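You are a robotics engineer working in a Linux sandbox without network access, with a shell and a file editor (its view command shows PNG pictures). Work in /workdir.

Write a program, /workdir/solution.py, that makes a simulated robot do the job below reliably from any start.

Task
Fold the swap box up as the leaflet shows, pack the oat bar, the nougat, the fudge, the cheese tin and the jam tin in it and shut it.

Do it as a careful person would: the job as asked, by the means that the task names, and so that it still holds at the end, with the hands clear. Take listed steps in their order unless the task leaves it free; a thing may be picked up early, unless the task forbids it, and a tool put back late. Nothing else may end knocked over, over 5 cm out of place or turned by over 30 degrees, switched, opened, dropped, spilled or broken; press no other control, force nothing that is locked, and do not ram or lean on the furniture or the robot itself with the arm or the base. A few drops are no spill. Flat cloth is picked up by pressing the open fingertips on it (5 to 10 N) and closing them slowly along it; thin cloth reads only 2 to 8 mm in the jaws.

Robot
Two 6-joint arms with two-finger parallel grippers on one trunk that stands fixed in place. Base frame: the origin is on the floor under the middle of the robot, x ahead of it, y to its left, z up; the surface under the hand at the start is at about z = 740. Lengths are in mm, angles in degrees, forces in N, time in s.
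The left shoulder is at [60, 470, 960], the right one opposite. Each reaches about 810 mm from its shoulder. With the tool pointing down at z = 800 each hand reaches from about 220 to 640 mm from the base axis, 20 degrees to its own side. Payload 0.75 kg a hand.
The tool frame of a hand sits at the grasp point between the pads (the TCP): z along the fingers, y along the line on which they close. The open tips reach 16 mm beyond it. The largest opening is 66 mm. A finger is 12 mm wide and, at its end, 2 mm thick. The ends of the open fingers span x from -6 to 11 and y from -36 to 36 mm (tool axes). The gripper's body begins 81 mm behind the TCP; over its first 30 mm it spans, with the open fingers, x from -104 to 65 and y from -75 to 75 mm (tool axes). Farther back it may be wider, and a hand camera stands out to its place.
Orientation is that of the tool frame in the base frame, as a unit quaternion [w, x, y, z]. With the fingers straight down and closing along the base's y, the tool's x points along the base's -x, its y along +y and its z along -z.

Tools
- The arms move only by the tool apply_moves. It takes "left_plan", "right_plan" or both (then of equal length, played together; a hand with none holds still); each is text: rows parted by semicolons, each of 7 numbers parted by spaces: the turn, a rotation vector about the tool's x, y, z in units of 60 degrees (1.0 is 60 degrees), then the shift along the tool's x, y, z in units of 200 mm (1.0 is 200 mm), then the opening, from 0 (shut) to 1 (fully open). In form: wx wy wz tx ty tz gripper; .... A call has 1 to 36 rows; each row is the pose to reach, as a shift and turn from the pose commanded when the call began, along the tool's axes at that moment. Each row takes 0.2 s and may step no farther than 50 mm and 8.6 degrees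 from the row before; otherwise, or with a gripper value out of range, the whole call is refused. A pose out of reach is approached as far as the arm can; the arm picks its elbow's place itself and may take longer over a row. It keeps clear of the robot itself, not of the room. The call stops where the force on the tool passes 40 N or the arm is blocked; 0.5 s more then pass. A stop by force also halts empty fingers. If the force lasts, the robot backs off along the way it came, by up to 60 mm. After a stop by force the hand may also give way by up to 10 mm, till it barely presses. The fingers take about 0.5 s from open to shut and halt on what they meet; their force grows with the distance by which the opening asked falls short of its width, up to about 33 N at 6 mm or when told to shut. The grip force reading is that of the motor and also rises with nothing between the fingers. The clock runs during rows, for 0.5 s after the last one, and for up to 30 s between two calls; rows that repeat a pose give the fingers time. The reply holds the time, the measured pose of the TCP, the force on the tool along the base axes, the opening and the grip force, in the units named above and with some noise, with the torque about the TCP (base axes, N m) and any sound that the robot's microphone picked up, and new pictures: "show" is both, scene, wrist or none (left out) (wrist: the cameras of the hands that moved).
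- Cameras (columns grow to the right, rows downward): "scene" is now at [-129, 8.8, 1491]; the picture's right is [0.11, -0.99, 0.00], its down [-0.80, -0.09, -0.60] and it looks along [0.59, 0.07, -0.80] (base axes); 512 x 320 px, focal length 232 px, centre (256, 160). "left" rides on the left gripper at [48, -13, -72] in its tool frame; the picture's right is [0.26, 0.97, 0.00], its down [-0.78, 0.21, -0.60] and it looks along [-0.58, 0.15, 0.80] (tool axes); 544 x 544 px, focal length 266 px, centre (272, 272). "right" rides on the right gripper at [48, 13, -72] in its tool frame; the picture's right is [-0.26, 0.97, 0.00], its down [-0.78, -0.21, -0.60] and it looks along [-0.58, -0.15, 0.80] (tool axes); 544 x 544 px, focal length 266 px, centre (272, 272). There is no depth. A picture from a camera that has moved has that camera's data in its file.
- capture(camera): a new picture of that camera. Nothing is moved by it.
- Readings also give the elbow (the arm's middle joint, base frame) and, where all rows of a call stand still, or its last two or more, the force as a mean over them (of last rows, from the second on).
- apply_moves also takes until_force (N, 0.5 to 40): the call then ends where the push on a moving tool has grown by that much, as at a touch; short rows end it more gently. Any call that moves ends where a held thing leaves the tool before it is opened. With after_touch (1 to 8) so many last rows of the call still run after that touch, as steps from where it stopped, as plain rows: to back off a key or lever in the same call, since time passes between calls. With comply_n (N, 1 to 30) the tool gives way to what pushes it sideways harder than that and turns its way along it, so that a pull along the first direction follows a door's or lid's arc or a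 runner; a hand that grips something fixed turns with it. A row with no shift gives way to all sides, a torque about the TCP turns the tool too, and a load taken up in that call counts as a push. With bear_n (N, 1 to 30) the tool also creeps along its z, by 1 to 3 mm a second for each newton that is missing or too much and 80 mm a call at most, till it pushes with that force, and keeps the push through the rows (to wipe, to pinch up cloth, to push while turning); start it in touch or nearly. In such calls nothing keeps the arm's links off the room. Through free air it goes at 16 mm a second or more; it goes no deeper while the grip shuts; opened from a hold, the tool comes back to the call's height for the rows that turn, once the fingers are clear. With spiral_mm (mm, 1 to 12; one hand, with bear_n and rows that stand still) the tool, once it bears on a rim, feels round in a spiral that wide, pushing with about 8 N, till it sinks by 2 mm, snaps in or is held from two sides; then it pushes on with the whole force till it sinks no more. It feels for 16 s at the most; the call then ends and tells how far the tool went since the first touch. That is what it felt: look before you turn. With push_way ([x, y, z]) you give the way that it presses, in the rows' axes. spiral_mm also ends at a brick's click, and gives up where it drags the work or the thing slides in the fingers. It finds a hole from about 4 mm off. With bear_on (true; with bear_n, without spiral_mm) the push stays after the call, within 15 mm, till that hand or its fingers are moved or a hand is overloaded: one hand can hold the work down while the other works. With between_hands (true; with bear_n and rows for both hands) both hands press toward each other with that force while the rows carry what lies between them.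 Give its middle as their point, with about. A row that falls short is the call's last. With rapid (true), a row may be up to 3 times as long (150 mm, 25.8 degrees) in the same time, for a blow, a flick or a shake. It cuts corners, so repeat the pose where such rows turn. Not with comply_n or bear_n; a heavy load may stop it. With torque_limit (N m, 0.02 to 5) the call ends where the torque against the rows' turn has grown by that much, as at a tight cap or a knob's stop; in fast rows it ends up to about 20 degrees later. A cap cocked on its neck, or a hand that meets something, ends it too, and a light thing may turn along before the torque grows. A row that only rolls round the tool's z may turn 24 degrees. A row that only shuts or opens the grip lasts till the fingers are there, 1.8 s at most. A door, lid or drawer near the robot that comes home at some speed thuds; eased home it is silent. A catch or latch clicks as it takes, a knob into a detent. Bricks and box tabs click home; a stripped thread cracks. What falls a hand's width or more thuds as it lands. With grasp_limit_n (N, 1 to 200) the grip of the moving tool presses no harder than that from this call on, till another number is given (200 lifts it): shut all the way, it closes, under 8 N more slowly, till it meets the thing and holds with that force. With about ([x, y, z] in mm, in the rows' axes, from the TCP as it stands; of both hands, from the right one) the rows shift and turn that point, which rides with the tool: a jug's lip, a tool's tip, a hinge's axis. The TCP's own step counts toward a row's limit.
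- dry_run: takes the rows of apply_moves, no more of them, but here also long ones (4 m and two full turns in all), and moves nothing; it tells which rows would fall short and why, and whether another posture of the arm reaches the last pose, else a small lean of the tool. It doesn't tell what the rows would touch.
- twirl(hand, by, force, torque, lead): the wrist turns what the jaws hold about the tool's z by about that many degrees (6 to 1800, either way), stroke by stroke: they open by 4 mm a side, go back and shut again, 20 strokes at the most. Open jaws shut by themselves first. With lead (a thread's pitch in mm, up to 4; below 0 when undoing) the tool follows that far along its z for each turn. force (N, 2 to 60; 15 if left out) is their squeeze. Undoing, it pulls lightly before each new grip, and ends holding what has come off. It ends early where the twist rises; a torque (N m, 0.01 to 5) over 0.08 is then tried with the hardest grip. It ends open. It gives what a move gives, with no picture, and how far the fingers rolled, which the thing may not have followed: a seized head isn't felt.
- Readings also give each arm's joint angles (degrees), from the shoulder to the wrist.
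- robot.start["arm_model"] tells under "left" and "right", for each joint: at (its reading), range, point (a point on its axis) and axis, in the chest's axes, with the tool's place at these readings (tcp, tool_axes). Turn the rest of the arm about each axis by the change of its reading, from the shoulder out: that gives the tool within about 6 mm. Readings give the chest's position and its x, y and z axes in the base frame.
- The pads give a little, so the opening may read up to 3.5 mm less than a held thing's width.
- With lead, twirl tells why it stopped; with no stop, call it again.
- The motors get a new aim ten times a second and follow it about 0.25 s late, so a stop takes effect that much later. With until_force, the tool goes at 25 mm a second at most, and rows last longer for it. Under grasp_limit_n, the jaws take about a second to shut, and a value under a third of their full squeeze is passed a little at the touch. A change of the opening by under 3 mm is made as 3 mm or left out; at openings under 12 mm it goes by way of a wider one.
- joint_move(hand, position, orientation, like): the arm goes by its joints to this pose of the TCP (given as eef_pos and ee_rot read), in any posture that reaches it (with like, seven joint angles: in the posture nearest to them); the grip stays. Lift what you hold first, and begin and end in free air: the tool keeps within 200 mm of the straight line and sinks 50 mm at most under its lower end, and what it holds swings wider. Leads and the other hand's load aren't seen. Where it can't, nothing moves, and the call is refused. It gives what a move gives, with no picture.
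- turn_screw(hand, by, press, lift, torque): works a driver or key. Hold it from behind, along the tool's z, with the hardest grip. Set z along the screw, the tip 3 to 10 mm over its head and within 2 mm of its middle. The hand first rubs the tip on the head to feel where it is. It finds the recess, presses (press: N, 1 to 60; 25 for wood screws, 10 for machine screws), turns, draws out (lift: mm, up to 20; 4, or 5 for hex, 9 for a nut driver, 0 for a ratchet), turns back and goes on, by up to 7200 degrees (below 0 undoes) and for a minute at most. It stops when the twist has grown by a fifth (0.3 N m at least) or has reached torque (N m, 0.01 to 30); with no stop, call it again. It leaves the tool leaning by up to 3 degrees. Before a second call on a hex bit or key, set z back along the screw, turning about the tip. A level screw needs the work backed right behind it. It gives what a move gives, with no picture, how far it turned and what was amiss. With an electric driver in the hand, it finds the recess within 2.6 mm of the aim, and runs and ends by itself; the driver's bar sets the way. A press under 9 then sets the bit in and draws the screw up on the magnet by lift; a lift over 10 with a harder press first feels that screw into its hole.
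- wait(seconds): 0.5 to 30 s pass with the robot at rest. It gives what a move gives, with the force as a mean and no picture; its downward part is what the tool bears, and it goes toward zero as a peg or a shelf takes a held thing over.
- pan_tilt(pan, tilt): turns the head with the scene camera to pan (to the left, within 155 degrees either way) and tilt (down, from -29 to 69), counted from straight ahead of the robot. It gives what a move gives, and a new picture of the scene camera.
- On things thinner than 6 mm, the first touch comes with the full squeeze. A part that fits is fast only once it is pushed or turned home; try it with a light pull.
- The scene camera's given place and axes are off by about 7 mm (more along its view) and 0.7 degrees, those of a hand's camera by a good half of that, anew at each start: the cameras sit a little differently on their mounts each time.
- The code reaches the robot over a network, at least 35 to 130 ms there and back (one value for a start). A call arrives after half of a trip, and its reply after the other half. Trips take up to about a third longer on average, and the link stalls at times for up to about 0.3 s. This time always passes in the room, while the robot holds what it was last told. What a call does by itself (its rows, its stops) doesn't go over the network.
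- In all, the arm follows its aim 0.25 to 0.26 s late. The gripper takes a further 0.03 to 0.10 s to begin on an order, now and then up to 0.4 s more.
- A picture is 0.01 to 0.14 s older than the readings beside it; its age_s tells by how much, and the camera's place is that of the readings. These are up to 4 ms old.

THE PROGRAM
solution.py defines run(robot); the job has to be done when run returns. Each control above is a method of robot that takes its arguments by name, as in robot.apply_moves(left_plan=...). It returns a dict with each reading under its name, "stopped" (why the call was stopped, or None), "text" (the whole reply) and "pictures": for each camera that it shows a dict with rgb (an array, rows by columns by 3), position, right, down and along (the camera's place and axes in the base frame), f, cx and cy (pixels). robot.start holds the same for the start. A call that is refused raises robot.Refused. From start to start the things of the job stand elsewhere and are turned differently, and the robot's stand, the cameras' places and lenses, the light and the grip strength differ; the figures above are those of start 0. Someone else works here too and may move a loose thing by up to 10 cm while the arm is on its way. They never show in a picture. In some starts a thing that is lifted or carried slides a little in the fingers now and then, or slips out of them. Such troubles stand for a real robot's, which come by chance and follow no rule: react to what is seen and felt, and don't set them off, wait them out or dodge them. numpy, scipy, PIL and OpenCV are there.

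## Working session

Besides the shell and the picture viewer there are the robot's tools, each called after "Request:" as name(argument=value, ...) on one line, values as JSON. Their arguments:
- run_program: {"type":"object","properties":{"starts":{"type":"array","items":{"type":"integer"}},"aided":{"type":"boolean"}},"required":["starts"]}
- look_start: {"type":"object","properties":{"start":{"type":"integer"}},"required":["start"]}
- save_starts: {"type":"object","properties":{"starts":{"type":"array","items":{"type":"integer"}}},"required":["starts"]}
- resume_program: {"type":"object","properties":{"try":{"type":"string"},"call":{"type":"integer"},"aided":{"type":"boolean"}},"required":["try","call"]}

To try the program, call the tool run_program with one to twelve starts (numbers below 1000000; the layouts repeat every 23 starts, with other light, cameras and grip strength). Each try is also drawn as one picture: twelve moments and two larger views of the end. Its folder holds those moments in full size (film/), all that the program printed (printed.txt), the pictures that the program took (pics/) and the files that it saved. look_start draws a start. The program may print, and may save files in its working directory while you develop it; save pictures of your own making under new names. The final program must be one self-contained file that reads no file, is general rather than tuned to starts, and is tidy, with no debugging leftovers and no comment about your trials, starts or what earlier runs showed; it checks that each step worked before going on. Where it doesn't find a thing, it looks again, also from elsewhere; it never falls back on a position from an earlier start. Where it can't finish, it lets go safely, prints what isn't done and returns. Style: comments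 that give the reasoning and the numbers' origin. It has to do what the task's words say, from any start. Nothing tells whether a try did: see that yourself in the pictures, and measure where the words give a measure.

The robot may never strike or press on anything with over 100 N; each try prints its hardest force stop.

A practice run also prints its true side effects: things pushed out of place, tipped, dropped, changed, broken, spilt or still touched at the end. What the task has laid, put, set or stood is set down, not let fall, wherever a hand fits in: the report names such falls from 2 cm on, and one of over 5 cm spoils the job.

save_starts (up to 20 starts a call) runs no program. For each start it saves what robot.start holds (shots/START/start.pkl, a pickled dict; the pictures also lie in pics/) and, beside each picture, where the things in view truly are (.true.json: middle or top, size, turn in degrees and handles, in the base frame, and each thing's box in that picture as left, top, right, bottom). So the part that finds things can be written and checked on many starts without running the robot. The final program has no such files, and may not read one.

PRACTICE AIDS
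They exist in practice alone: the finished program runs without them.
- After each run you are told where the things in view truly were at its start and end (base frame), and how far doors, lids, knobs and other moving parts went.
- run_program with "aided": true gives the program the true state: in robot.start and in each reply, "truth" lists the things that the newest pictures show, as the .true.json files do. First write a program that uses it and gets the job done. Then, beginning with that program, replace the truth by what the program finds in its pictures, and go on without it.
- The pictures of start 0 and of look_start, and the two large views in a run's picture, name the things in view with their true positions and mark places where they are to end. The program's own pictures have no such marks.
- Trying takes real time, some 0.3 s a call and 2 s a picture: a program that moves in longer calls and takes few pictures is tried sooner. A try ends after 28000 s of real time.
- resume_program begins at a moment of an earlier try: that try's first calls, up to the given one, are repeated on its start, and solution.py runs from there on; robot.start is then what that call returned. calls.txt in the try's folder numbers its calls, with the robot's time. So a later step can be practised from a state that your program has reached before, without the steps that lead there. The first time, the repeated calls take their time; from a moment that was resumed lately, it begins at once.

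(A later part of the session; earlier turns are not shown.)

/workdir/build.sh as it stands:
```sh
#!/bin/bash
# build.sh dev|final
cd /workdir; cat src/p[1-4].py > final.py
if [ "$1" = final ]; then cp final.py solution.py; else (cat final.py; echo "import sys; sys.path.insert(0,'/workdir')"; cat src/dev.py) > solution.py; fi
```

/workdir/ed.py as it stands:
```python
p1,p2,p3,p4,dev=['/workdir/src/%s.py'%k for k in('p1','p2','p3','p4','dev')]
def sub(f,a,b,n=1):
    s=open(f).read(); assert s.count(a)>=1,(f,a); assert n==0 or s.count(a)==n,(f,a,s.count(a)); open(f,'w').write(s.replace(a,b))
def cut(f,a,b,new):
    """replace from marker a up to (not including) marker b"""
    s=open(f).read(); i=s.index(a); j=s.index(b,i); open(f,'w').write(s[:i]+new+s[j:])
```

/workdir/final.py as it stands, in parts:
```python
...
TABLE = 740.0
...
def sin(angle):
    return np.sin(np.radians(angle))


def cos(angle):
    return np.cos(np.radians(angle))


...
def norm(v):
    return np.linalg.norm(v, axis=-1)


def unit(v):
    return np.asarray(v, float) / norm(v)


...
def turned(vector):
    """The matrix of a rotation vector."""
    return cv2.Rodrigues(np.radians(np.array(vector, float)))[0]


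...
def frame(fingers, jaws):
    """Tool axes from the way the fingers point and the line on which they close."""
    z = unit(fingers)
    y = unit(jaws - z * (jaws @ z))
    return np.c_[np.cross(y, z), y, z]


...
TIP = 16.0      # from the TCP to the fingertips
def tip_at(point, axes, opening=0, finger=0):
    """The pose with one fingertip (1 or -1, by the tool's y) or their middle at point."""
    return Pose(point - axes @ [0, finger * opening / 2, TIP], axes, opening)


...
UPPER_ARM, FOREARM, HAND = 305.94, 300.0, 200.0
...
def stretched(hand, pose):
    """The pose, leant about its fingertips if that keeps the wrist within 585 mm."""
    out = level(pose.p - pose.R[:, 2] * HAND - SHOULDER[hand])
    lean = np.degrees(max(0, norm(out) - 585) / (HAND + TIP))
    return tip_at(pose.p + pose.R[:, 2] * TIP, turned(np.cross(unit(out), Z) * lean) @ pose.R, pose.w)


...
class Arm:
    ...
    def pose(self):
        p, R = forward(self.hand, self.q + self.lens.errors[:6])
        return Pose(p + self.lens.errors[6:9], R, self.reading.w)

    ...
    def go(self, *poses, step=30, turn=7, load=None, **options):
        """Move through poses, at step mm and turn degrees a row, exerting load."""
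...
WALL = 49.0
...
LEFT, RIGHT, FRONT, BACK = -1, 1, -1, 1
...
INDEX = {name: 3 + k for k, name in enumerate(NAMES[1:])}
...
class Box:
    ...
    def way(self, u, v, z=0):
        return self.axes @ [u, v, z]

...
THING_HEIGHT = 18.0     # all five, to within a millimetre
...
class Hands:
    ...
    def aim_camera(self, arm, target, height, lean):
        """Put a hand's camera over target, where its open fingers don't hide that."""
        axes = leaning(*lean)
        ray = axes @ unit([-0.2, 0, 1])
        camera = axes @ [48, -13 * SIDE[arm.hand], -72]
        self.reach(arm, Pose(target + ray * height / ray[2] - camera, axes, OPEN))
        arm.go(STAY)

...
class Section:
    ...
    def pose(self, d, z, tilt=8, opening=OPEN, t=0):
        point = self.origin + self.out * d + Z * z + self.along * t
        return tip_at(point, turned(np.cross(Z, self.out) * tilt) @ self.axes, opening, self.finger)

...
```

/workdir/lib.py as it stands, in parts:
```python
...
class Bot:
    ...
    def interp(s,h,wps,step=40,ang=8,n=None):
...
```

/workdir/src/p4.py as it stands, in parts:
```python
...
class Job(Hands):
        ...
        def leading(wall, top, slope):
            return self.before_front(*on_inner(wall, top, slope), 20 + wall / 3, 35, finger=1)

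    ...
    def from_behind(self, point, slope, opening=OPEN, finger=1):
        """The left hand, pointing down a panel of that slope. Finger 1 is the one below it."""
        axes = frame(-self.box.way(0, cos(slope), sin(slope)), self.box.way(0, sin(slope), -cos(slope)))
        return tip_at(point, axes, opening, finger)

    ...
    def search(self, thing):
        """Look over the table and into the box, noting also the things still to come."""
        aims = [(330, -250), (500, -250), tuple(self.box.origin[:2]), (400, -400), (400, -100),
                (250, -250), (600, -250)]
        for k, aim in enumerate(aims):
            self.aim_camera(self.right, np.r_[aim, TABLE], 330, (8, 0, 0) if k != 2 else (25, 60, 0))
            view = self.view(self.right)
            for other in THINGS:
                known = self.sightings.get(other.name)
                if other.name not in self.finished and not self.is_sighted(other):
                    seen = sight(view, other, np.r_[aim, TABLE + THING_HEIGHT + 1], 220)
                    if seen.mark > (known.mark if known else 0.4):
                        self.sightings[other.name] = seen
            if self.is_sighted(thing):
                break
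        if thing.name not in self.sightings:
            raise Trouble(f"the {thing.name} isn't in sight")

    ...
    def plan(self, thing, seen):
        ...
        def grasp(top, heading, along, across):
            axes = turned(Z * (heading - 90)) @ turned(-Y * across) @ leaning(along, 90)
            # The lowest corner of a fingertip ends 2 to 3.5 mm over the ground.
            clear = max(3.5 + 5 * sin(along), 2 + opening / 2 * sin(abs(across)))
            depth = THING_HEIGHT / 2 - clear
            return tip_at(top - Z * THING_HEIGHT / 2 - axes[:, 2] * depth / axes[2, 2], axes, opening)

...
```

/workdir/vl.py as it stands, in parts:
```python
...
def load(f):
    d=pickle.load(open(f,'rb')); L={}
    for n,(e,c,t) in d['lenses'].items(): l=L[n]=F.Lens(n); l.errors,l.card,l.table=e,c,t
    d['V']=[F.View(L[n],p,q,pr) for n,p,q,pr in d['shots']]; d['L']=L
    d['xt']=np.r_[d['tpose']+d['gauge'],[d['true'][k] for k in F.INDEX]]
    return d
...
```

```bash
cd /workdir && cat > cm.sh <<'E'
#!/bin/bash
# cm.sh RUNDIR N : number in calls.txt of my call N
grep -v capture runs/$1/calls.txt | grep '^[0-9]' | sed -n "$2p"
E
chmod +x cm.sh; ./cm.sh 085_start27 654; ./cm.sh 085_start27 606; head -3 runs/085_start27/calls.txt; python3 -c "
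import pickle;H=pickle.load(open('runs/085_start27/state.pkl','rb'));print([(k,round(v['t'],1)) for k,v in H.items() if k>590])" 2>&1 | tail -1
```

```text
817 1288.7 s apply_moves
765 1184.5 s apply_moves
1 1.4 s pan_tilt
2 3.2 s apply_moves
3 5.8 s apply_moves
[(606, 1184.5), (654, 1288.7), (659, 1297.9), (665, 1308.7), (680, 1340.6), (710, 1392.3), (730, 1430.5), (750, 1468.5)]
```

Request:
resume_program(try="runs/085_start27", call=817, aided=true)

```text
start 27: the program ran to its end; ended at 1394 s after 54 calls; force stops 0; side effects: none; picture: runs/086_start27/film.png
truly, at the start (base frame, mm): swap box middle [432.0, 105.0, 741.0], turned 14.0 degrees; oat bar middle [253.0, -235.0, 749.0], turned -55.0 degrees; swap box inside top [432.0, 107.0, 743.0], turned 14.0 degrees; nougat middle [372.0, -191.0, 749.0], turned -74.0 degrees; fudge middle [449.0, -206.0, 748.0], turned -70.0 degrees; cheese tin middle [276.0, -332.0, 749.0], turned -109.0 degrees; jam tin middle [510.0, -330.0, 749.0], turned -74.0 degrees; swap box left side middle [310.0, 75.0, 741.0], turned to 0.0 degrees (shut 90.0, open 0.0); swap box left front ear middle [339.0, -39.0, 741.0], turned to -0.0 degrees (shut 90.0, open 0.0); swap box left back ear middle [282.0, 187.0, 741.0], turned to 0.0 degrees (shut 90.0, open 0.0); swap box front wall middle [461.0, -7.0, 741.0], turned to -0.0 degrees (shut 90.0, open 0.0); swap box wall top middle [467.0, -34.0, 741.0], turned to -0.0 degrees (shut 90.0, open 0.0); swap box inner wall middle [474.0, -61.0, 741.0], turned to 0.0 degrees (shut 90.0, open 0.0); swap box back wall middle [404.0, 218.0, 741.0], turned to -0.0 degrees (shut 90.0, open 0.0); napkin middle [439.0, -580.0, 758.0], its own corners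 [[389.0, -492.0, 746.0], [350.0, -663.0, 746.0], [529.0, -679.0, 754.0], [530.0, -508.0, 746.0]], 34% lying open; wooden tray middle [440.0, -580.0, 755.0], turned -90.0 degrees
truly, at the end (base frame, mm): swap box middle [339.0, 40.0, 741.0], turned 3.0 degrees; oat bar middle [280.0, 70.0, 752.0], turned -87.0 degrees; cheese tin middle [296.0, -7.0, 752.0], turned -107.0 degrees; swap box wall top middle [344.0, -48.0, 791.0], turned to 86.2 degrees (shut 90.0, open 0.0); swap box front wall middle [344.0, -51.0, 766.0], turned to 89.4 degrees (shut 90.0, open 0.0); swap box inner wall middle [344.0, -44.0, 767.0], turned to 93.0 degrees (shut 90.0, open 0.0); swap box lid flap middle [344.0, -40.0, 764.0], turned to 85.1 degrees (shut 90.0, open 0.0); swap box lid middle [339.0, 47.0, 787.0], turned to 94.6 degrees (shut 90.0, open 0.0); swap box right side middle [440.0, 46.0, 766.0], turned to 90.8 degrees (shut 90.0, open 0.0); swap box left side middle [238.0, 35.0, 766.0], turned to 90.2 degrees (shut 90.0, open 0.0); swap box left lid wing middle [243.0, 39.0, 768.0], turned to 91.8 degrees (shut 90.0, open 0.0); video camera middle [380.0, 550.0, 780.0], turned -90.0 degrees; swap box back wall middle [334.0, 133.0, 766.0], turned to 87.6 degrees (shut 90.0, open 0.0); swap box left back ear middle [260.0, 124.0, 766.0], turned to 89.5 degrees (shut 90.0, open 0.0); napkin middle [439.0, -580.0, 758.0], its own corners [[389.0, -492.0, 746.0], [350.0, -663.0, 746.0], [529.0, -679.0, 754.0], [530.0, -508.0, 746.0]], 34% lying open; wooden tray middle [440.0, -580.0, 755.0], turned -90.0 degrees
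truly, parts that move: swap box left side turns from 90 (shut) to 0 (open) degrees: 0 at the start, 0 to 159.5 on the way, 90.2 at the end; swap box left front ear turns from 90 (shut) to 0 (open) degrees: -0 at the start, -73.4 to 172 on the way, 89.6 at the end; swap box left back ear turns from 90 (shut) to 0 (open) degrees: 0 at the start, -73.4 to 172.1 on the way, 89.5 at the end; swap box front wall turns from 90 (shut) to 0 (open) degrees: -0 at the start, -0.8 to 91 on the way, 89.4 at the end; swap box wall top turns from 90 (shut) to 0 (open) degrees: -0 at the start, -0.8 to 98 on the way, 86.2 at the end; swap box inner wall turns from 90 (shut) to 0 (open) degrees: 0 at the start, -0.5 to 110.6 on the way, 93 at the end; swap box back wall turns from 90 (shut) to 0 (open) degrees: -0 at the start, -1.3 to 90.6 on the way, 87.6 at the end; swap box right front ear turns from 90 (shut) to 0 (open) degrees: -0 at the start, -78.9 to 172 on the way, 89.6 at the end
DONE
```

```bash
cd /workdir; cut -c1-150 runs/086_start27/log.txt
```

```text
#655 reach:1190<aim_camera R e[-1 -1 -1] F[-8 -4 -2] w66.0  box[335  45   2]
#656 look [344  44   2] d[-1.7 -1.1  0.5] 102/148 138/163 bw:10/51? lid:92/47 flap:9/67  BADLOOK
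== 18 shutting the lid @656 t1290
-- try @656
#658 look [342  42   3] d[-3.4 -2.2  0.9] 157/209 52/109   
#662 swing_lid:1970<shut R e[ 0  0 -1] F[-6 -4  4] w31.5 
#665 swing_lid:1972<shut L e[ 1 -3  1] F[-5  1  3] w0.0 
#666 swing_lid:1973<shut R e[ 1  1 -1] F[-3 -2  4] w31.5 
#667 swing_lid:1974<shut L e[ 2 -1  1] F[ 0  0 -6] w0.0 lid=63 box[336  41   2]
#668 swing_lid:1977<shut L e[ 2 -3  2] F[0 0 4] w0.0 bw=84 lid=67
#669 swing_lid:1979<shut R e[ 1  0 -1] F[ 4  5 -7] w31.5 
#670 swing_lid:1980<shut L e[ 3 -3  3] F[-4  4  3] w0.0 lid=72
#671 swing_lid:1982<shut R e[-1  1 -1] F[2 3 3] w0.0 bw=86 lid=75
#672 swing_lid:1984<shut L e[ 4 -3  0] F[ 6 -4 -4] w0.0 
#673 swing_lid:1986<shut L e[ 4 -3  1] F[-4  5  0] w65.9 
#674 swing_lid:1987<shut L e[1 2 0] F[-5  6  2] w66.0 bw=90 lid=73
#675 swing_lid:1988<shut L e[ -3   2 -13] F[-3  5 10] w66.0 
#676 swing_lid:1988<shut L e[-3  2  0] F[-4  7 14] w66.0 
#677 swing_lid:1989<shut L e[-3  3  0] F[-1  8 19] w66.0 
#678 swing_lid:1990<shut R e[-1  0  0] F[-6 -9  1] w0.0 lid=70
#679 tuck_flap:2009<shut R e[-1  2  3] F[ 8 11 -2] w53.6 
#680 tuck_flap:2011<shut R e[-11   9   2] F[ 7  3 -3] w37.9 lid=72 flap=125
#681 tuck_flap:2011<shut R e[-9  8  2] F[ 6  6 -3] w35.1 lid=70 flap=122
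#682 tuck_flap:2011<shut R e[-5  4  2] F[ 4  4 -3] w36.0 bw=88 flap=117
#683 tuck_flap:2011<shut R e[-3  3  1] F[ 5  5 -1] w35.9 lid=72 flap=115 box[337  39   3]
#684 tuck_flap:2013<shut R e[-1  1 -1] F[0 1 4] w35.7 lid=84 flap=112
#685 tuck_flap:2015<shut R e[-1  2  1] F[-6 -8  2] w56.3 lid=87 flap=90
#686 press_lid:2021<shut R e[-1  2  1] F[-7 -9  2] w56.2 lid=90 flap=89
#687 press_lid:2022<shut R e[ -2  -1 -10] F[-2 -4 16] w55.4 lid=95 flap=85
#688 press_lid:2022<shut R e[-1 -1  0] F[-2 -3 14] w55.6 
#689 press_lid:2023<shut R e[-1 -1  0] F[-4 -5 20] w55.8 
#690 withdraw:1214<back_off R e[0 0 0] F[ 5  6 -3] w65.8 
#691 withdraw:1215<back_off R e[1 0 1] F[ 1  2 -5] w65.8 
#693 withdraw:1214<back_off L e[0 0 2] F[ 4 -5 -5] w65.9 
#694 withdraw:1215<back_off L e[0 0 1] F[ 4 -6 -6] w65.9 
#698 shut:1944 R e[-2 -1 -2] F[ 6  5 -2] w65.8 
#700 look [347  40   3] d[-2.5 -0.5  0.4] 105/117 114/123 lid:95/95 flap:85/85  
== DONE
```

View /workdir/runs/086_start27/film.png

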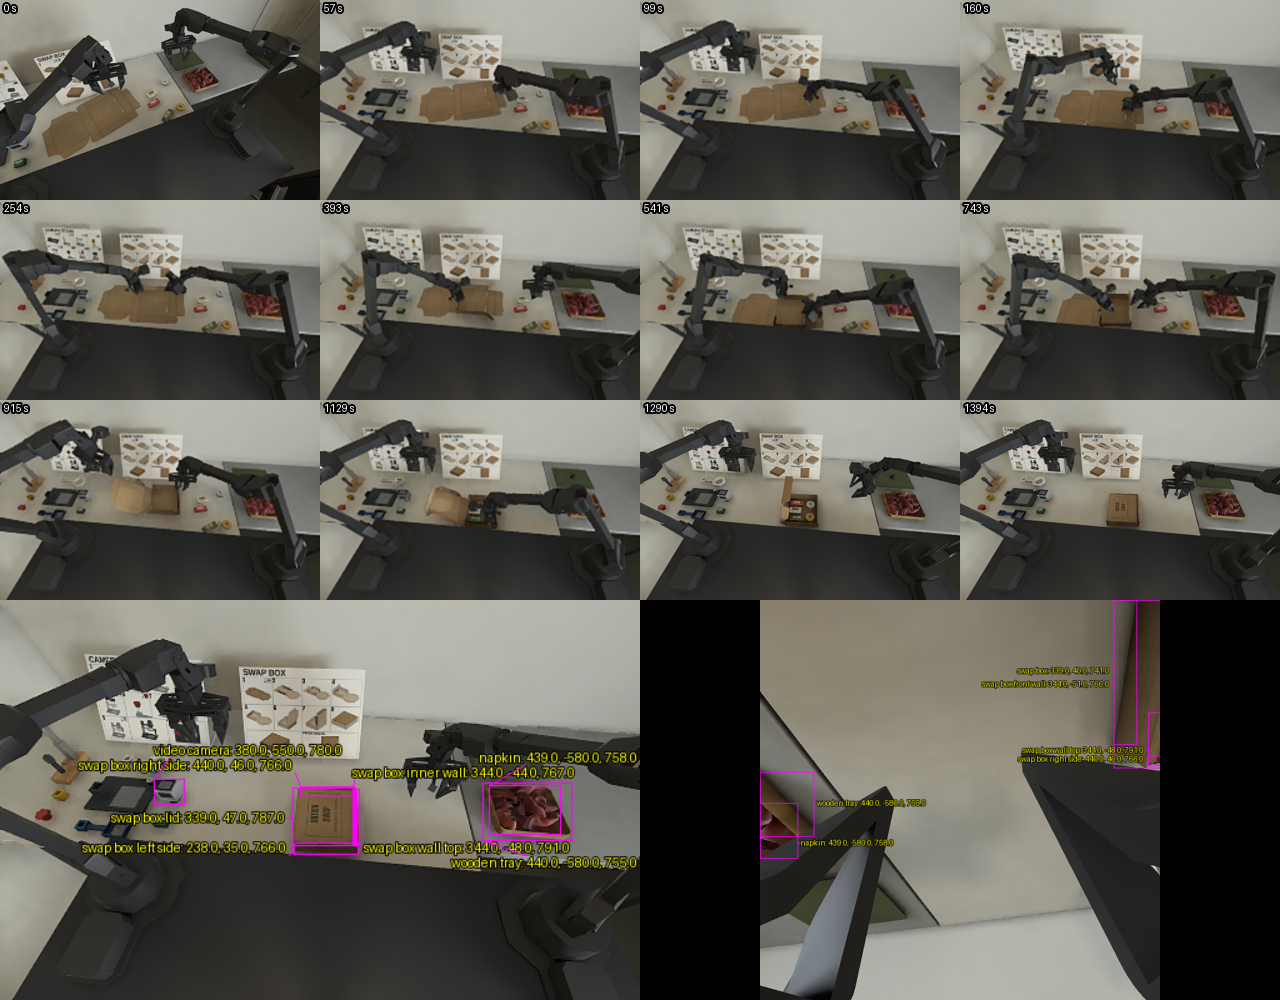

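```bash
cd /workdir && : > mode.txt && ./build.sh dev && awk 'length>100{print FILENAME":"FNR": "length": "$0}' src/p[1-4].py; python3 -m pyflakes final.py 2>&1 | head; python3 - <<'E'
import re,ast
s=open('/workdir/final.py').read(); t=ast.parse(s)
names=[n.name for n in ast.walk(t) if isinstance(n,(ast.FunctionDef,ast.ClassDef))]+[x.id for n in t.body if isinstance(n,ast.Assign) for g in n.targets for x in ast.walk(g) if isinstance(x,ast.Name)]
print([n for n in names if len(re.findall(r'\b'+n+r'\b',s))<2]); print(len(s.splitlines()))
E
```

```text
src/p1.py:172: 102:     return tip_at(pose.p + pose.R[:, 2] * TIP, turned(np.cross(unit(out), Z) * lean) @ pose.R, pose.w)
src/p2.py:517: 108:                 [("CHEESE", 19.5, 6.5, 7.8), ("SPREAD", 20, 6.5, -2.2), ("NET WT 35 g", 21.5, 3.5, -10.5)]),
src/p2.py:519: 101:                 [("PLUM", 15, 6.5, 7.8), ("JAM", 12, 6.5, -2.2), ("NET WT 40 g", 21.5, 3.5, -10.5)])]
src/p3.py:12: 101: HOLD_SIDE = {LEFT: Spot("right", 8, -58, (42, 93, -70)), RIGHT: Spot("right", -8, -58, (40, 90, 70))}
src/p3.py:71: 102:         to_table = np.array([410, 20, TABLE]) - self.link.robot.start["pictures"]["scene"]["position"]
src/p3.py:85: 103:         flat, spread = np.r_[390, 65, 8, np.zeros(len(INDEX))], np.r_[30, 30, 10, np.zeros(len(INDEX))]
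src/p4.py:111: 102:             arm.go(*[section.pose(hinge + length * cos(a), z + length * sin(a), t=t) for a in angles],
src/p4.py:139: 105:         arm.go(*[section.pose(WALL * cos(a), table + WALL * sin(a) - np.interp(a, (30, 65), (under, 14)),
src/p4.py:261: 104:             return tip_at(point, frame(-along, flat * sin(angle) - inward * cos(angle)) @ roll, opening)
src/p4.py:365: 104:                    leading(75, max(top, 8), max(slope, 91)), leading(90, max(top, 14), max(slope, 116)),
src/p4.py:382: 104:         axes = frame(-self.box.way(0, cos(slope), sin(slope)), self.box.way(0, sin(slope), -cos(slope)))
src/p4.py:404: 107:             return self.from_behind(hinge + along * 183 - inward * 2 + box.way(-40, 0), min(slope + 8, 85))
src/p4.py:450: 101:             self.aim_camera(self.right, np.r_[aim, TABLE], 330, (8, 0, 0) if k != 2 else (25, 60, 0))
src/p4.py:490: 102:             return tip_at(top - Z * THING_HEIGHT / 2 - axes[:, 2] * depth / axes[2, 2], axes, opening)
src/p4.py:502: 105:                 pick, put = grasp(seen.top, heading, along, across), grasp(top, 90 + turn, along, across)
src/p4.py:660: 103:         return tip_at((upper + lower) / 2, frame(np.cross(span, self.box.way(1, 0)), span), norm(span))
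python3.13: No module named pyflakes
['run', '__getitem__']
2041
```

```bash
cd /workdir && python3 - <<'E'
from ed import *
sub(p1,'''    lean = np.degrees(max(0, norm(out) - 585) / (HAND + TIP))
    return tip_at(pose.p + pose.R[:, 2] * TIP, turned(np.cross(unit(out), Z) * lean) @ pose.R, pose.w)''',
'''    lean = turned(np.cross(unit(out), Z) * np.degrees(max(0, norm(out) - 585) / (HAND + TIP)))
    return tip_at(pose.p + pose.R[:, 2] * TIP, lean @ pose.R, pose.w)''')
sub(p2,'''("SPREAD", 20, 6.5, -2.2), ("NET''','''("SPREAD", 20, 6.5, -2.2),
                 ("NET''')
sub(p2,'''("JAM", 12, 6.5, -2.2), ("NET''','''("JAM", 12, 6.5, -2.2),
                 ("NET''')
sub(p3,'''(42, 93, -70)), RIGHT''','''(42, 93, -70)),
             RIGHT''')
sub(p3,'''        to_table = np.array([410, 20, TABLE]) - self.link.robot.start["pictures"]["scene"]["position"]
''','''        head = self.link.robot.start["pictures"]["scene"]["position"]
        to_table = np.array([410, 20, TABLE]) - head
''')
sub(p3,'''        flat, spread = np.r_[390, 65, 8, np.zeros(len(INDEX))], np.r_[30, 30, 10, np.zeros(len(INDEX))]
''','''        flat = np.r_[390, 65, 8, np.zeros(len(INDEX))]
        spread = np.r_[30, 30, 10, np.zeros(len(INDEX))]
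''')
sub(p4,'''z + length * sin(a), t=t) for a in angles],
                   load=''','''z + length * sin(a), t=t)
                     for a in angles], load=''')
sub(p4,'''        arm.go(*[section.pose(WALL * cos(a), table + WALL * sin(a) - np.interp(a, (30, 65), (under, 14)),
''','''        arm.go(*[section.pose(WALL * cos(a),
                              table + WALL * sin(a) - np.interp(a, (30, 65), (under, 14)),
''')
sub(p4,'''            return tip_at(point, frame(-along, flat * sin(angle) - inward * cos(angle)) @ roll, opening)''',
'''            axes = frame(-along, flat * sin(angle) - inward * cos(angle))
            return tip_at(point, axes @ roll, opening)''')
sub(p4,'''                   leading(75, max(top, 8), max(slope, 91)), leading(90, max(top, 14), max(slope, 116)),
                   step=8, load=self.box.way(0, 3))''','''                   leading(75, max(top, 8), max(slope, 91)),
                   leading(90, max(top, 14), max(slope, 116)), step=8, load=self.box.way(0, 3))''')
sub(p4,'''        axes = frame(-self.box.way(0, cos(slope), sin(slope)), self.box.way(0, sin(slope), -cos(slope)))
''','''        axes = frame(-self.box.way(0, cos(slope), sin(slope)),
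                     self.box.way(0, sin(slope), -cos(slope)))
''')
sub(p4,'''            return self.from_behind(hinge + along * 183 - inward * 2 + box.way(-40, 0), min(slope + 8, 85))''',
'''            point = hinge + along * 183 - inward * 2 + box.way(-40, 0)
            return self.from_behind(point, min(slope + 8, 85))''')
sub(p4,'''        aims = [(330, -250), (500, -250), tuple(self.box.origin[:2]), (400, -400), (400, -100),
                (250, -250), (600, -250)]
        for k, aim in enumerate(aims):
            self.aim_camera(self.right, np.r_[aim, TABLE], 330, (8, 0, 0) if k != 2 else (25, 60, 0))
''','''        inside = tuple(self.box.origin[:2])
        for aim in ((330, -250), (500, -250), inside, (400, -400), (400, -100), (250, -250),
                    (600, -250)):
            lean = (25, 60, 0) if aim is inside else (8, 0, 0)
            self.aim_camera(self.right, np.r_[aim, TABLE], 330, lean)
''')
sub(p4,'''            depth = THING_HEIGHT / 2 - clear
            return tip_at(top - Z * THING_HEIGHT / 2 - axes[:, 2] * depth / axes[2, 2], axes, opening)''',
'''            middle, depth = top - Z * THING_HEIGHT / 2, THING_HEIGHT / 2 - clear
            return tip_at(middle - axes[:, 2] * depth / axes[2, 2], axes, opening)''')
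sub(p4,'''                pick, put = grasp(seen.top, heading, along, across), grasp(top, 90 + turn, along, across)
''','''                pick = grasp(seen.top, heading, along, across)
                put = grasp(top, 90 + turn, along, across)
''')
sub(p4,'''        return tip_at((upper + lower) / 2, frame(np.cross(span, self.box.way(1, 0)), span), norm(span))''',
'''        axes = frame(np.cross(span, self.box.way(1, 0)), span)
        return tip_at((upper + lower) / 2, axes, norm(span))''')
E
./build.sh dev && awk 'length>100{print FILENAME":"FNR": "length": "$0}' src/p[1-4].py; OMP_NUM_THREADS=1 python3 fake2.py 3 2>&1 | tail -8;  OMP_NUM_THREADS=1 python3 fake2.py 14 2>&1 | tail -4
```

```text
  WARN 454 ['wing:1623', 'achieve:1403'] parts left 13.0
  WARN 460 ['squeeze:1587', 'wing:1626', 'achieve:1403'] parts left 21.0
  WARN 470 ['flap:1787', 'achieve:1403'] parts left 15.0
  WARN 471 ['flap:1788', 'achieve:1403'] parts left 15.0
  WARN 571 ['reach:1197', 'swing_lid:1982', 'shut:1946'] parts left 13.0
  WARN 572 ['swing_lid:1983', 'shut:1946', 'achieve:1403'] parts left 16.0
  WARN 573 ['swing_lid:1984', 'shut:1946', 'achieve:1403'] parts left 22.0
calls 607 t 1076
  WARN 588 ['reach:1197', 'swing_lid:1982', 'shut:1946'] parts left 13.0
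  WARN 589 ['swing_lid:1983', 'shut:1946', 'achieve:1403'] parts left 16.0
  WARN 590 ['swing_lid:1984', 'shut:1946', 'achieve:1403'] parts left 22.0
calls 624 t 1105
```

Request:
run_program(starts=[23,33,36,37,38,39,40,41,42,47,50,57], aided=true)

```text
start 23: the program ran to its end; ended at 1316 s after 805 calls; force stops 1, the hardest at 40 N; side effects: none; picture: runs/087_start23/film.png
truly, at the start (base frame, mm): swap box middle [438.0, 59.0, 741.0], turned 7.0 degrees; oat bar middle [308.0, -228.0, 749.0], turned -107.0 degrees; swap box inside top [438.0, 61.0, 743.0], turned 7.0 degrees; nougat middle [391.0, -214.0, 749.0], turned -106.0 degrees; fudge middle [455.0, -247.0, 748.0], turned -93.0 degrees; cheese tin middle [252.0, -349.0, 749.0], turned -81.0 degrees; jam tin middle [475.0, -328.0, 749.0], turned -88.0 degrees; swap box left side middle [313.0, 44.0, 741.0], turned to 0.0 degrees (shut 90.0, open 0.0); swap box left front ear middle [327.0, -73.0, 741.0], turned to -0.0 degrees (shut 90.0, open 0.0); swap box left back ear middle [299.0, 159.0, 741.0], turned to 0.0 degrees (shut 90.0, open 0.0); swap box front wall middle [452.0, -56.0, 741.0], turned to -0.0 degrees (shut 90.0, open 0.0); swap box back wall middle [424.0, 175.0, 741.0], turned to -0.0 degrees (shut 90.0, open 0.0); swap box wall top middle [455.0, -84.0, 741.0], turned to -0.0 degrees (shut 90.0, open 0.0); swap box inner wall middle [459.0, -111.0, 741.0], turned to 0.0 degrees (shut 90.0, open 0.0); swap box right side middle [563.0, 74.0, 741.0], turned to 0.0 degrees (shut 90.0, open 0.0); swap box left lid wing middle [295.0, 274.0, 741.0], turned to 0.0 degrees (shut 90.0, open 0.0)
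truly, at the end (base frame, mm): swap box middle [336.0, 48.0, 741.0], turned 3.0 degrees; oat bar middle [279.0, 79.0, 752.0], turned -87.0 degrees; swap box inside top [336.0, 50.0, 743.0], turned 3.0 degrees; nougat middle [388.0, 87.0, 752.0], turned -87.0 degrees; fudge middle [332.0, 89.0, 751.0], turned -87.0 degrees; cheese tin middle [294.0, 0.0, 752.0], turned -108.0 degrees; jam tin middle [382.0, 6.0, 752.0], turned -86.0 degrees; swap box wall top middle [341.0, -40.0, 791.0], turned to 82.2 degrees (shut 90.0, open 0.0); swap box front wall middle [341.0, -44.0, 766.0], turned to 89.5 degrees (shut 90.0, open 0.0); swap box inner wall middle [340.0, -37.0, 767.0], turned to 96.9 degrees (shut 90.0, open 0.0); swap box lid flap middle [340.0, -32.0, 764.0], turned to 85.1 degrees (shut 90.0, open 0.0); swap box lid middle [336.0, 55.0, 787.0], turned to 94.6 degrees (shut 90.0, open 0.0); swap box right side middle [437.0, 53.0, 766.0], turned to 91.0 degrees (shut 90.0, open 0.0); swap box right lid wing middle [431.0, 57.0, 768.0], turned to 93.9 degrees (shut 90.0, open 0.0); swap box left side middle [235.0, 43.0, 766.0], turned to 90.8 degrees (shut 90.0, open 0.0); swap box left lid wing middle [240.0, 48.0, 768.0], turned to 92.2 degrees (shut 90.0, open 0.0)
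truly, parts that move: swap box left side turns from 90 (shut) to 0 (open) degrees: 0 at the start, 0 to 159.3 on the way, 90.8 at the end; swap box left front ear turns from 90 (shut) to 0 (open) degrees: -0 at the start, -72.9 to 172.1 on the way, 89.6 at the end; swap box left back ear turns from 90 (shut) to 0 (open) degrees: 0 at the start, -72.8 to 172 on the way, 89.5 at the end; swap box front wall turns from 90 (shut) to 0 (open) degrees: -0 at the start, -1.2 to 90.9 on the way, 89.5 at the end; swap box back wall turns from 90 (shut) to 0 (open) degrees: -0 at the start, -2.5 to 90.5 on the way, 87.6 at the end; swap box wall top turns from 90 (shut) to 0 (open) degrees: -0 at the start, -0.7 to 98.1 on the way, 82.2 at the end; swap box inner wall turns from 90 (shut) to 0 (open) degrees: 0 at the start, -0.4 to 110.3 on the way, 96.9 at the end; swap box right side turns from 90 (shut) to 0 (open) degrees: 0 at the start, 0 to 161.3 on the way, 91 at the end
Backing off: stopped in row 2 (right hand): the force on the tool passed its limit at 40 N (the readings are from after the stop); the commanded pose is now the measured one
DONE

start 33: the program ran to its end; ended at 1265 s after 814 calls; force stops 0; side effects: none; picture: runs/087_start33/film.png
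truly, at the start (base frame, mm): swap box middle [351.0, 58.0, 741.0], turned 3.0 degrees; oat bar middle [240.0, -220.0, 749.0], turned -102.0 degrees; swap box inside top [351.0, 60.0, 743.0], turned 3.0 degrees; nougat middle [355.0, -246.0, 749.0], turned -90.0 degrees; fudge middle [501.0, -231.0, 748.0], turned -64.0 degrees; cheese tin middle [230.0, -323.0, 749.0], turned -104.0 degrees; jam tin middle [429.0, -332.0, 749.0], turned -100.0 degrees; swap box left front ear middle [232.0, -66.0, 741.0], turned to -0.0 degrees (shut 90.0, open 0.0); swap box front wall middle [358.0, -58.0, 741.0], turned to -0.0 degrees (shut 90.0, open 0.0); swap box wall top middle [359.0, -86.0, 741.0], turned to -0.0 degrees (shut 90.0, open 0.0); swap box left side middle [226.0, 51.0, 741.0], turned to 0.0 degrees (shut 90.0, open 0.0); swap box inner wall middle [361.0, -113.0, 741.0], turned to 0.0 degrees (shut 90.0, open 0.0); swap box right front ear middle [484.0, -52.0, 741.0], turned to -0.0 degrees (shut 90.0, open 0.0); swap box left back ear middle [219.0, 167.0, 741.0], turned to 0.0 degrees (shut 90.0, open 0.0); swap box back wall middle [345.0, 174.0, 741.0], turned to -0.0 degrees (shut 90.0, open 0.0); swap box right side middle [477.0, 65.0, 741.0], turned to 0.0 degrees (shut 90.0, open 0.0)
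truly, at the end (base frame, mm): swap box middle [332.0, 50.0, 741.0], turned 2.0 degrees; oat bar middle [276.0, 82.0, 752.0], turned -89.0 degrees; swap box inside top [332.0, 51.0, 743.0], turned 2.0 degrees; nougat middle [385.0, 85.0, 752.0], turned -88.0 degrees; fudge middle [331.0, 90.0, 751.0], turned -88.0 degrees; cheese tin middle [290.0, 4.0, 752.0], turned 167.0 degrees; jam tin middle [381.0, 6.0, 752.0], turned -98.0 degrees; swap box wall top middle [335.0, -39.0, 791.0], turned to 84.3 degrees (shut 90.0, open 0.0); swap box front wall middle [335.0, -42.0, 766.0], turned to 89.5 degrees (shut 90.0, open 0.0); swap box inner wall middle [335.0, -35.0, 767.0], turned to 95.9 degrees (shut 90.0, open 0.0); swap box lid flap middle [334.0, -31.0, 764.0], turned to 83.8 degrees (shut 90.0, open 0.0); swap box lid middle [332.0, 57.0, 787.0], turned to 94.6 degrees (shut 90.0, open 0.0); swap box right side middle [434.0, 52.0, 766.0], turned to 89.7 degrees (shut 90.0, open 0.0); swap box right lid wing middle [429.0, 57.0, 768.0], turned to 91.0 degrees (shut 90.0, open 0.0); swap box left side middle [231.0, 47.0, 766.0], turned to 89.8 degrees (shut 90.0, open 0.0); swap box left lid wing middle [235.0, 52.0, 768.0], turned to 90.6 degrees (shut 90.0, open 0.0)
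truly, parts that move: swap box left front ear turns from 90 (shut) to 0 (open) degrees: -0 at the start, -78.9 to 172 on the way, 89.6 at the end; swap box front wall turns from 90 (shut) to 0 (open) degrees: -0 at the start, -2.2 to 91.3 on the way, 89.5 at the end; swap box wall top turns from 90 (shut) to 0 (open) degrees: -0 at the start, -0.6 to 97.2 on the way, 84.3 at the end; swap box left side turns from 90 (shut) to 0 (open) degrees: 0 at the start, 0 to 161.4 on the way, 89.8 at the end; swap box inner wall turns from 90 (shut) to 0 (open) degrees: 0 at the start, -0.3 to 110 on the way, 95.9 at the end; swap box right front ear turns from 90 (shut) to 0 (open) degrees: -0 at the start, -76.4 to 172 on the way, 89.6 at the end; swap box left back ear turns from 90 (shut) to 0 (open) degrees: 0 at the start, -78.8 to 172 on the way, 89.4 at the end; swap box back wall turns from 90 (shut) to 0 (open) degrees: -0 at the start, -2.2 to 90.7 on the way, 87.6 at the end
DONE

start 36: the program ran to its end; ended at 1560 s after 994 calls; force stops 8, the hardest at 42 N; side effects: none; picture: runs/087_start36/film.png
truly, at the start (base frame, mm): swap box middle [414.0, 42.0, 741.0], turned 32.0 degrees; oat bar middle [308.0, -204.0, 749.0], turned -101.0 degrees; swap box inside top [413.0, 43.0, 743.0], turned 32.0 degrees; nougat middle [450.0, -224.0, 749.0], turned -92.0 degrees; fudge middle [531.0, -226.0, 748.0], turned -80.0 degrees; cheese tin middle [337.0, -312.0, 749.0], turned -101.0 degrees; jam tin middle [480.0, -319.0, 749.0], turned -40.0 degrees; swap box left side middle [308.0, -25.0, 741.0], turned to 0.0 degrees (shut 90.0, open 0.0); swap box back wall middle [352.0, 140.0, 741.0], turned to -0.0 degrees (shut 90.0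, open 0.0); swap box left back ear middle [246.0, 73.0, 741.0], turned to 0.0 degrees (shut 90.0, open 0.0); swap box front wall middle [476.0, -57.0, 741.0], turned to -0.0 degrees (shut 90.0, open 0.0); swap box left front ear middle [370.0, -125.0, 741.0], turned to -0.0 degrees (shut 90.0, open 0.0); swap box wall top middle [491.0, -80.0, 741.0], turned to -0.0 degrees (shut 90.0, open 0.0); napkin middle [489.0, -580.0, 758.0], its own corners [[439.0, -492.0, 746.0], [400.0, -663.0, 746.0], [579.0, -679.0, 754.0], [580.0, -508.0, 746.0]], 34% lying open; swap box right side middle [521.0, 109.0, 741.0], turned to 0.0 degrees (shut 90.0, open 0.0); wooden tray middle [490.0, -580.0, 755.0], turned -90.0 degrees
truly, at the end (base frame, mm): swap box middle [347.0, 40.0, 741.0], turned 2.0 degrees; oat bar middle [290.0, 70.0, 752.0], turned -88.0 degrees; swap box inside top [347.0, 42.0, 743.0], turned 2.0 degrees; nougat middle [405.0, 70.0, 752.0], turned -87.0 degrees; fudge middle [348.0, 79.0, 751.0], turned -88.0 degrees; cheese tin middle [304.0, -7.0, 752.0], turned -101.0 degrees; jam tin middle [395.0, -10.0, 752.0], turned -39.0 degrees; swap box wall top middle [350.0, -49.0, 791.0], turned to 83.8 degrees (shut 90.0, open 0.0); swap box front wall middle [350.0, -52.0, 766.0], turned to 89.4 degrees (shut 90.0, open 0.0); swap box inner wall middle [350.0, -45.0, 767.0], turned to 95.3 degrees (shut 90.0, open 0.0); swap box lid flap middle [337.0, 350.0, 815.0], turned to 62.4 degrees (shut 90.0, open 0.0); swap box right lid wing middle [436.0, 264.0, 790.0], turned to 92.3 degrees (shut 90.0, open 0.0); swap box lid middle [340.0, 263.0, 771.0], turned to 8.7 degrees (shut 90.0, open 0.0); swap box left lid wing middle [238.0, 258.0, 790.0],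 turned to 75.0 degrees (shut 90.0, open 0.0); swap box right side middle [449.0, 43.0, 766.0], turned to 89.0 degrees (shut 90.0, open 0.0); swap box left side middle [245.0, 36.0, 766.0], turned to 88.9 degrees (shut 90.0, open 0.0)
truly, parts that move: swap box left side turns from 90 (shut) to 0 (open) degrees: 0 at the start, 0 to 161.1 on the way, 88.9 at the end; swap box back wall turns from 90 (shut) to 0 (open) degrees: -0 at the start, -2.3 to 86.8 on the way, 7.1 at the end; swap box left back ear turns from 90 (shut) to 0 (open) degrees: 0 at the start, -78.6 to 172 on the way, 92.3 at the end; swap box front wall turns from 90 (shut) to 0 (open) degrees: -0 at the start, -0.5 to 91.1 on the way, 89.4 at the end; swap box left front ear turns from 90 (shut) to 0 (open) degrees: -0 at the start, -78.6 to 172 on the way, 89.6 at the end; swap box wall top turns from 90 (shut) to 0 (open) degrees: -0 at the start, -0.4 to 98.6 on the way, 83.8 at the end; swap box right side turns from 90 (shut) to 0 (open) degrees: 0 at the start, 0 to 161.1 on the way, 89 at the end; swap box inner wall turns from 90 (shut) to 0 (open) degrees: -0 at the start, -0.1 to 110.2 on the way, 95.3 at the end
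Backing off: stopped in row 6 (right hand): the force on the tool passed its limit at 40 N (the readings are from after the stop); the commanded pose is now the measured one
Backing off: stopped in row 12 (left hand): the force on the tool passed its limit at 40 N (the readings are from after the stop); the commanded pose is now the measured one
Backing off: stopped in row 6 (left hand): the force on the tool passed its limit at 40 N (the readings are from after the stop); the commanded pose is now the measured one
Backing off: stopped in row 15 (left hand): the arm was blocked (hand on something outside); the commanded pose is now the measured one
Backing off: stopped in row 2 (left hand): the force on the tool passed its limit at 40 N (the readings are from after the stop); the commanded pose is now the measured one
Backing off: stopped in row 2 (left hand): the force on the tool passed its limit at 40 N (the readings are from after the stop); the commanded pose is now the measured one
Backing off: stopped in row 12 (left hand): the force on the tool passed its limit at 40 N (the readings are from after the stop); the commanded pose is now the measured one
Backing off: stopped in row 12 (left hand): the force on the tool passed its limit at 42 N (the readings are from after the stop); the commanded pose is now the measured one
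Backing off: stopped in row 2 (left hand): the force on the tool passed its limit at 40 N (the readings are from after the stop); the commanded pose is now the measured one
NOT DONE 18 shutting the lid @ 780

start 37: the program ran to its end; ended at 1303 s after 842 calls; force stops 0; side effects: none; picture: runs/087_start37/film.png
truly, at the start (base frame, mm): swap box middle [407.0, 106.0, 741.0], turned -5.0 degrees; oat bar middle [346.0, -195.0, 749.0], turned -106.0 degrees; swap box inside top [407.0, 107.0, 743.0], turned -5.0 degrees; nougat middle [437.0, -178.0, 749.0], turned -81.0 degrees; fudge middle [538.0, -117.0, 748.0], turned -102.0 degrees; cheese tin middle [362.0, -354.0, 749.0], turned -94.0 degrees; jam tin middle [546.0, -308.0, 749.0], turned -77.0 degrees; swap box left front ear middle [272.0, -1.0, 741.0], turned to -0.0 degrees (shut 90.0, open 0.0); swap box left side middle [281.0, 116.0, 741.0], turned to 0.0 degrees (shut 90.0, open 0.0); swap box front wall middle [397.0, -10.0, 741.0], turned to -0.0 degrees (shut 90.0, open 0.0); swap box wall top middle [395.0, -38.0, 741.0], turned to -0.0 degrees (shut 90.0, open 0.0); swap box inner wall middle [393.0, -65.0, 741.0], turned to 0.0 degrees (shut 90.0, open 0.0); swap box left back ear middle [291.0, 232.0, 741.0], turned to 0.0 degrees (shut 90.0, open 0.0); napkin middle [489.0, -580.0, 758.0], its own corners [[439.0, -492.0, 746.0], [400.0, -663.0, 746.0], [579.0, -679.0, 754.0], [580.0, -508.0, 746.0]], 34% lying open; swap box back wall middle [417.0, 222.0, 741.0], turned to -0.0 degrees (shut 90.0, open 0.0); wooden tray middle [490.0, -580.0, 755.0], turned -90.0 degrees
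truly, at the end (base frame, mm): swap box middle [340.0, 44.0, 741.0], turned 3.0 degrees; oat bar middle [282.0, 76.0, 752.0], turned -89.0 degrees; swap box inside top [340.0, 46.0, 743.0], turned 3.0 degrees; nougat middle [394.0, 81.0, 752.0], turned -87.0 degrees; fudge middle [336.0, 88.0, 751.0], turned -87.0 degrees; cheese tin middle [298.0, -1.0, 752.0], turned -91.0 degrees; jam tin middle [387.0, 2.0, 752.0], turned -74.0 degrees; swap box wall top middle [344.0, -44.0, 791.0], turned to 83.4 degrees (shut 90.0, open 0.0); swap box front wall middle [344.0, -48.0, 766.0], turned to 89.5 degrees (shut 90.0, open 0.0); swap box inner wall middle [344.0, -41.0, 767.0], turned to 95.7 degrees (shut 90.0, open 0.0); swap box lid flap middle [344.0, -36.0, 764.0], turned to 85.3 degrees (shut 90.0, open 0.0); swap box lid middle [340.0, 51.0, 787.0], turned to 94.5 degrees (shut 90.0, open 0.0); swap box right side middle [442.0, 49.0, 766.0], turned to 90.1 degrees (shut 90.0, open 0.0); swap box right lid wing middle [437.0, 53.0, 768.0], turned to 91.2 degrees (shut 90.0, open 0.0); swap box left side middle [239.0, 39.0, 766.0], turned to 90.1 degrees (shut 90.0, open 0.0); swap box left lid wing middle [244.0, 44.0, 768.0], turned to 91.5 degrees (shut 90.0, open 0.0)
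truly, parts that move: swap box left front ear turns from 90 (shut) to 0 (open) degrees: -0 at the start, -78.9 to 172 on the way, 89.6 at the end; swap box left side turns from 90 (shut) to 0 (open) degrees: 0 at the start, 0 to 161.4 on the way, 90.1 at the end; swap box front wall turns from 90 (shut) to 0 (open) degrees: -0 at the start, -0.9 to 90.7 on the way, 89.5 at the end; swap box wall top turns from 90 (shut) to 0 (open) degrees: -0 at the start, -0.6 to 97.9 on the way, 83.4 at the end; swap box inner wall turns from 90 (shut) to 0 (open) degrees: 0 at the start, -0.2 to 109.3 on the way, 95.7 at the end; swap box left back ear turns from 90 (shut) to 0 (open) degrees: 0 at the start, -78.8 to 172 on the way, 89.5 at the end; swap box back wall turns from 90 (shut) to 0 (open) degrees: -0 at the start, -2.3 to 90.6 on the way, 87.6 at the end; swap box right front ear turns from 90 (shut) to 0 (open) degrees: -0 at the start, -78.5 to 172 on the way, 89.6 at the end
Backing off: the fudge isn't in the jaws
DONE

start 38: the program ran to its end; ended at 1395 s after 898 calls; force stops 0; side effects: none; picture: runs/087_start38/film.png
truly, at the start (base frame, mm): swap box middle [446.0, 27.0, 741.0], turned -11.0 degrees; oat bar middle [231.0, -254.0, 749.0], turned -97.0 degrees; swap box inside top [446.0, 29.0, 743.0], turned -11.0 degrees; nougat middle [391.0, -236.0, 749.0], turned -67.0 degrees; fudge middle [467.0, -266.0, 748.0], turned -89.0 degrees; cheese tin middle [304.0, -281.0, 749.0], turned -68.0 degrees; jam tin middle [521.0, -379.0, 749.0], turned -48.0 degrees; swap box left front ear middle [299.0, -63.0, 741.0], turned to -0.0 degrees (shut 90.0, open 0.0); swap box left side middle [322.0, 52.0, 741.0], turned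 to 0.0 degrees (shut 90.0, open 0.0); swap box front wall middle [423.0, -87.0, 741.0], turned to -0.0 degrees (shut 90.0, open 0.0); swap box wall top middle [418.0, -114.0, 741.0], turned to -0.0 degrees (shut 90.0, open 0.0); swap box left back ear middle [345.0, 166.0, 741.0], turned to 0.0 degrees (shut 90.0, open 0.0); swap box inner wall middle [412.0, -141.0, 741.0], turned to 0.0 degrees (shut 90.0, open 0.0); swap box back wall middle [469.0, 142.0, 741.0], turned to -0.0 degrees (shut 90.0, open 0.0); napkin middle [439.0, -630.0, 758.0], its own corners [[389.0, -542.0, 746.0], [350.0, -713.0, 746.0], [529.0, -729.0, 754.0], [530.0, -558.0, 746.0]], 34% lying open; wooden tray middle [440.0, -630.0, 755.0], turned -90.0 degrees
truly, at the end (base frame, mm): swap box middle [329.0, 45.0, 741.0], turned 2.0 degrees; oat bar middle [269.0, 75.0, 752.0], turned -87.0 degrees; swap box inside top [328.0, 47.0, 743.0], turned 2.0 degrees; nougat middle [385.0, 83.0, 752.0], turned -87.0 degrees; fudge middle [328.0, 84.0, 751.0], turned -87.0 degrees; cheese tin middle [288.0, -1.0, 752.0], turned -71.0 degrees; jam tin middle [379.0, -1.0, 752.0], turned -45.0 degrees; swap box wall top middle [332.0, -43.0, 791.0], turned to 84.2 degrees (shut 90.0, open 0.0); swap box front wall middle [332.0, -47.0, 766.0], turned to 89.4 degrees (shut 90.0, open 0.0); swap box inner wall middle [332.0, -40.0, 767.0], turned to 94.9 degrees (shut 90.0, open 0.0); swap box lid flap middle [331.0, -35.0, 764.0], turned to 85.1 degrees (shut 90.0, open 0.0); swap box lid middle [328.0, 52.0, 787.0], turned to 94.6 degrees (shut 90.0, open 0.0); swap box right side middle [430.0, 49.0, 766.0], turned to 89.6 degrees (shut 90.0, open 0.0); swap box right lid wing middle [425.0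, 53.0, 768.0], turned to 92.1 degrees (shut 90.0, open 0.0); video camera middle [378.0, 502.0, 780.0], turned -100.0 degrees; swap box left side middle [227.0, 41.0, 766.0], turned to 90.2 degrees (shut 90.0, open 0.0)
truly, parts that move: swap box left front ear turns from 90 (shut) to 0 (open) degrees: -0 at the start, -77.8 to 172 on the way, 89.6 at the end; swap box left side turns from 90 (shut) to 0 (open) degrees: 0 at the start, 0 to 160.9 on the way, 90.2 at the end; swap box front wall turns from 90 (shut) to 0 (open) degrees: -0 at the start, -1.5 to 90.7 on the way, 89.4 at the end; swap box wall top turns from 90 (shut) to 0 (open) degrees: -0 at the start, -0.8 to 97.8 on the way, 84.2 at the end; swap box left back ear turns from 90 (shut) to 0 (open) degrees: 0 at the start, -77.7 to 172 on the way, 89.5 at the end; swap box inner wall turns from 90 (shut) to 0 (open) degrees: 0 at the start, -0.5 to 109.6 on the way, 94.9 at the end; swap box back wall turns from 90 (shut) to 0 (open) degrees: -0 at the start, -5.8 to 90.5 on the way, 87.6 at the end; swap box right front ear turns from 90 (shut) to 0 (open) degrees: -0 at the start, -76.2 to 172 on the way, 89.6 at the end
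Backing off: stopped in row 6 (right hand): the held thing left the tool; the commanded pose is now the measured one
DONE

start 39: the program ran to its end; ended at 1256 s after 828 calls; force stops 0; side effects: none; picture: runs/087_start39/film.png
truly, at the start (base frame, mm): swap box middle [429.0, 89.0, 741.0], turned 19.0 degrees; oat bar middle [303.0, -207.0, 749.0], turned -64.0 degrees; swap box inside top [428.0, 91.0, 743.0], turned 19.0 degrees; nougat middle [416.0, -202.0, 749.0], turned -101.0 degrees; fudge middle [519.0, -162.0, 748.0], turned -79.0 degrees; cheese tin middle [287.0, -335.0, 749.0], turned -91.0 degrees; jam tin middle [402.0, -308.0, 749.0], turned -83.0 degrees; swap box left side middle [309.0, 49.0, 741.0], turned to 0.0 degrees (shut 90.0, open 0.0); swap box left front ear middle [347.0, -63.0, 741.0], turned to -0.0 degrees (shut 90.0, open 0.0); swap box left back ear middle [273.0, 158.0, 741.0], turned to 0.0 degrees (shut 90.0, open 0.0); swap box front wall middle [466.0, -21.0, 741.0], turned to -0.0 degrees (shut 90.0, open 0.0); swap box wall top middle [475.0, -48.0, 741.0], turned to -0.0 degrees (shut 90.0, open 0.0); swap box inner wall middle [484.0, -73.0, 741.0], turned to 0.0 degrees (shut 90.0, open 0.0); swap box back wall middle [392.0, 199.0, 741.0], turned to -0.0 degrees (shut 90.0, open 0.0); swap box left lid wing middle [245.0, 270.0, 741.0], turned to 0.0 degrees (shut 90.0, open 0.0); napkin middle [439.0, -580.0, 758.0], its own corners [[389.0, -492.0, 746.0], [350.0, -663.0, 746.0], [529.0, -679.0, 754.0], [530.0, -508.0, 746.0]], 34% lying open
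truly, at the end (base frame, mm): swap box middle [335.0, 50.0, 741.0], turned 3.0 degrees; oat bar middle [282.0, 82.0, 752.0], turned -87.0 degrees; swap box inside top [335.0, 52.0, 743.0], turned 3.0 degrees; nougat middle [388.0, 87.0, 752.0], turned -87.0 degrees; fudge middle [336.0, 94.0, 751.0], turned -87.0 degrees; cheese tin middle [291.0, 4.0, 752.0], turned -89.0 degrees; jam tin middle [383.0, 8.0, 752.0], turned -80.0 degrees; swap box wall top middle [339.0, -38.0, 791.0], turned to 82.5 degrees (shut 90.0, open 0.0); swap box front wall middle [339.0, -41.0, 766.0], turned to 89.5 degrees (shut 90.0, open 0.0); swap box inner wall middle [339.0, -34.0, 767.0], turned to 96.6 degrees (shut 90.0, open 0.0); swap box lid flap middle [339.0, -30.0, 764.0], turned to 85.3 degrees (shut 90.0, open 0.0); swap box lid middle [335.0, 57.0, 787.0], turned to 94.5 degrees (shut 90.0, open 0.0); swap box right side middle [436.0, 55.0, 766.0], turned to 91.2 degrees (shut 90.0, open 0.0); swap box right lid wing middle [432.0, 59.0, 768.0], turned to 91.1 degrees (shut 90.0, open 0.0); swap box left side middle [234.0, 46.0, 766.0], turned to 91.3 degrees (shut 90.0, open 0.0); swap box left lid wing middle [239.0, 50.0, 768.0], turned to 92.4 degrees (shut 90.0, open 0.0)
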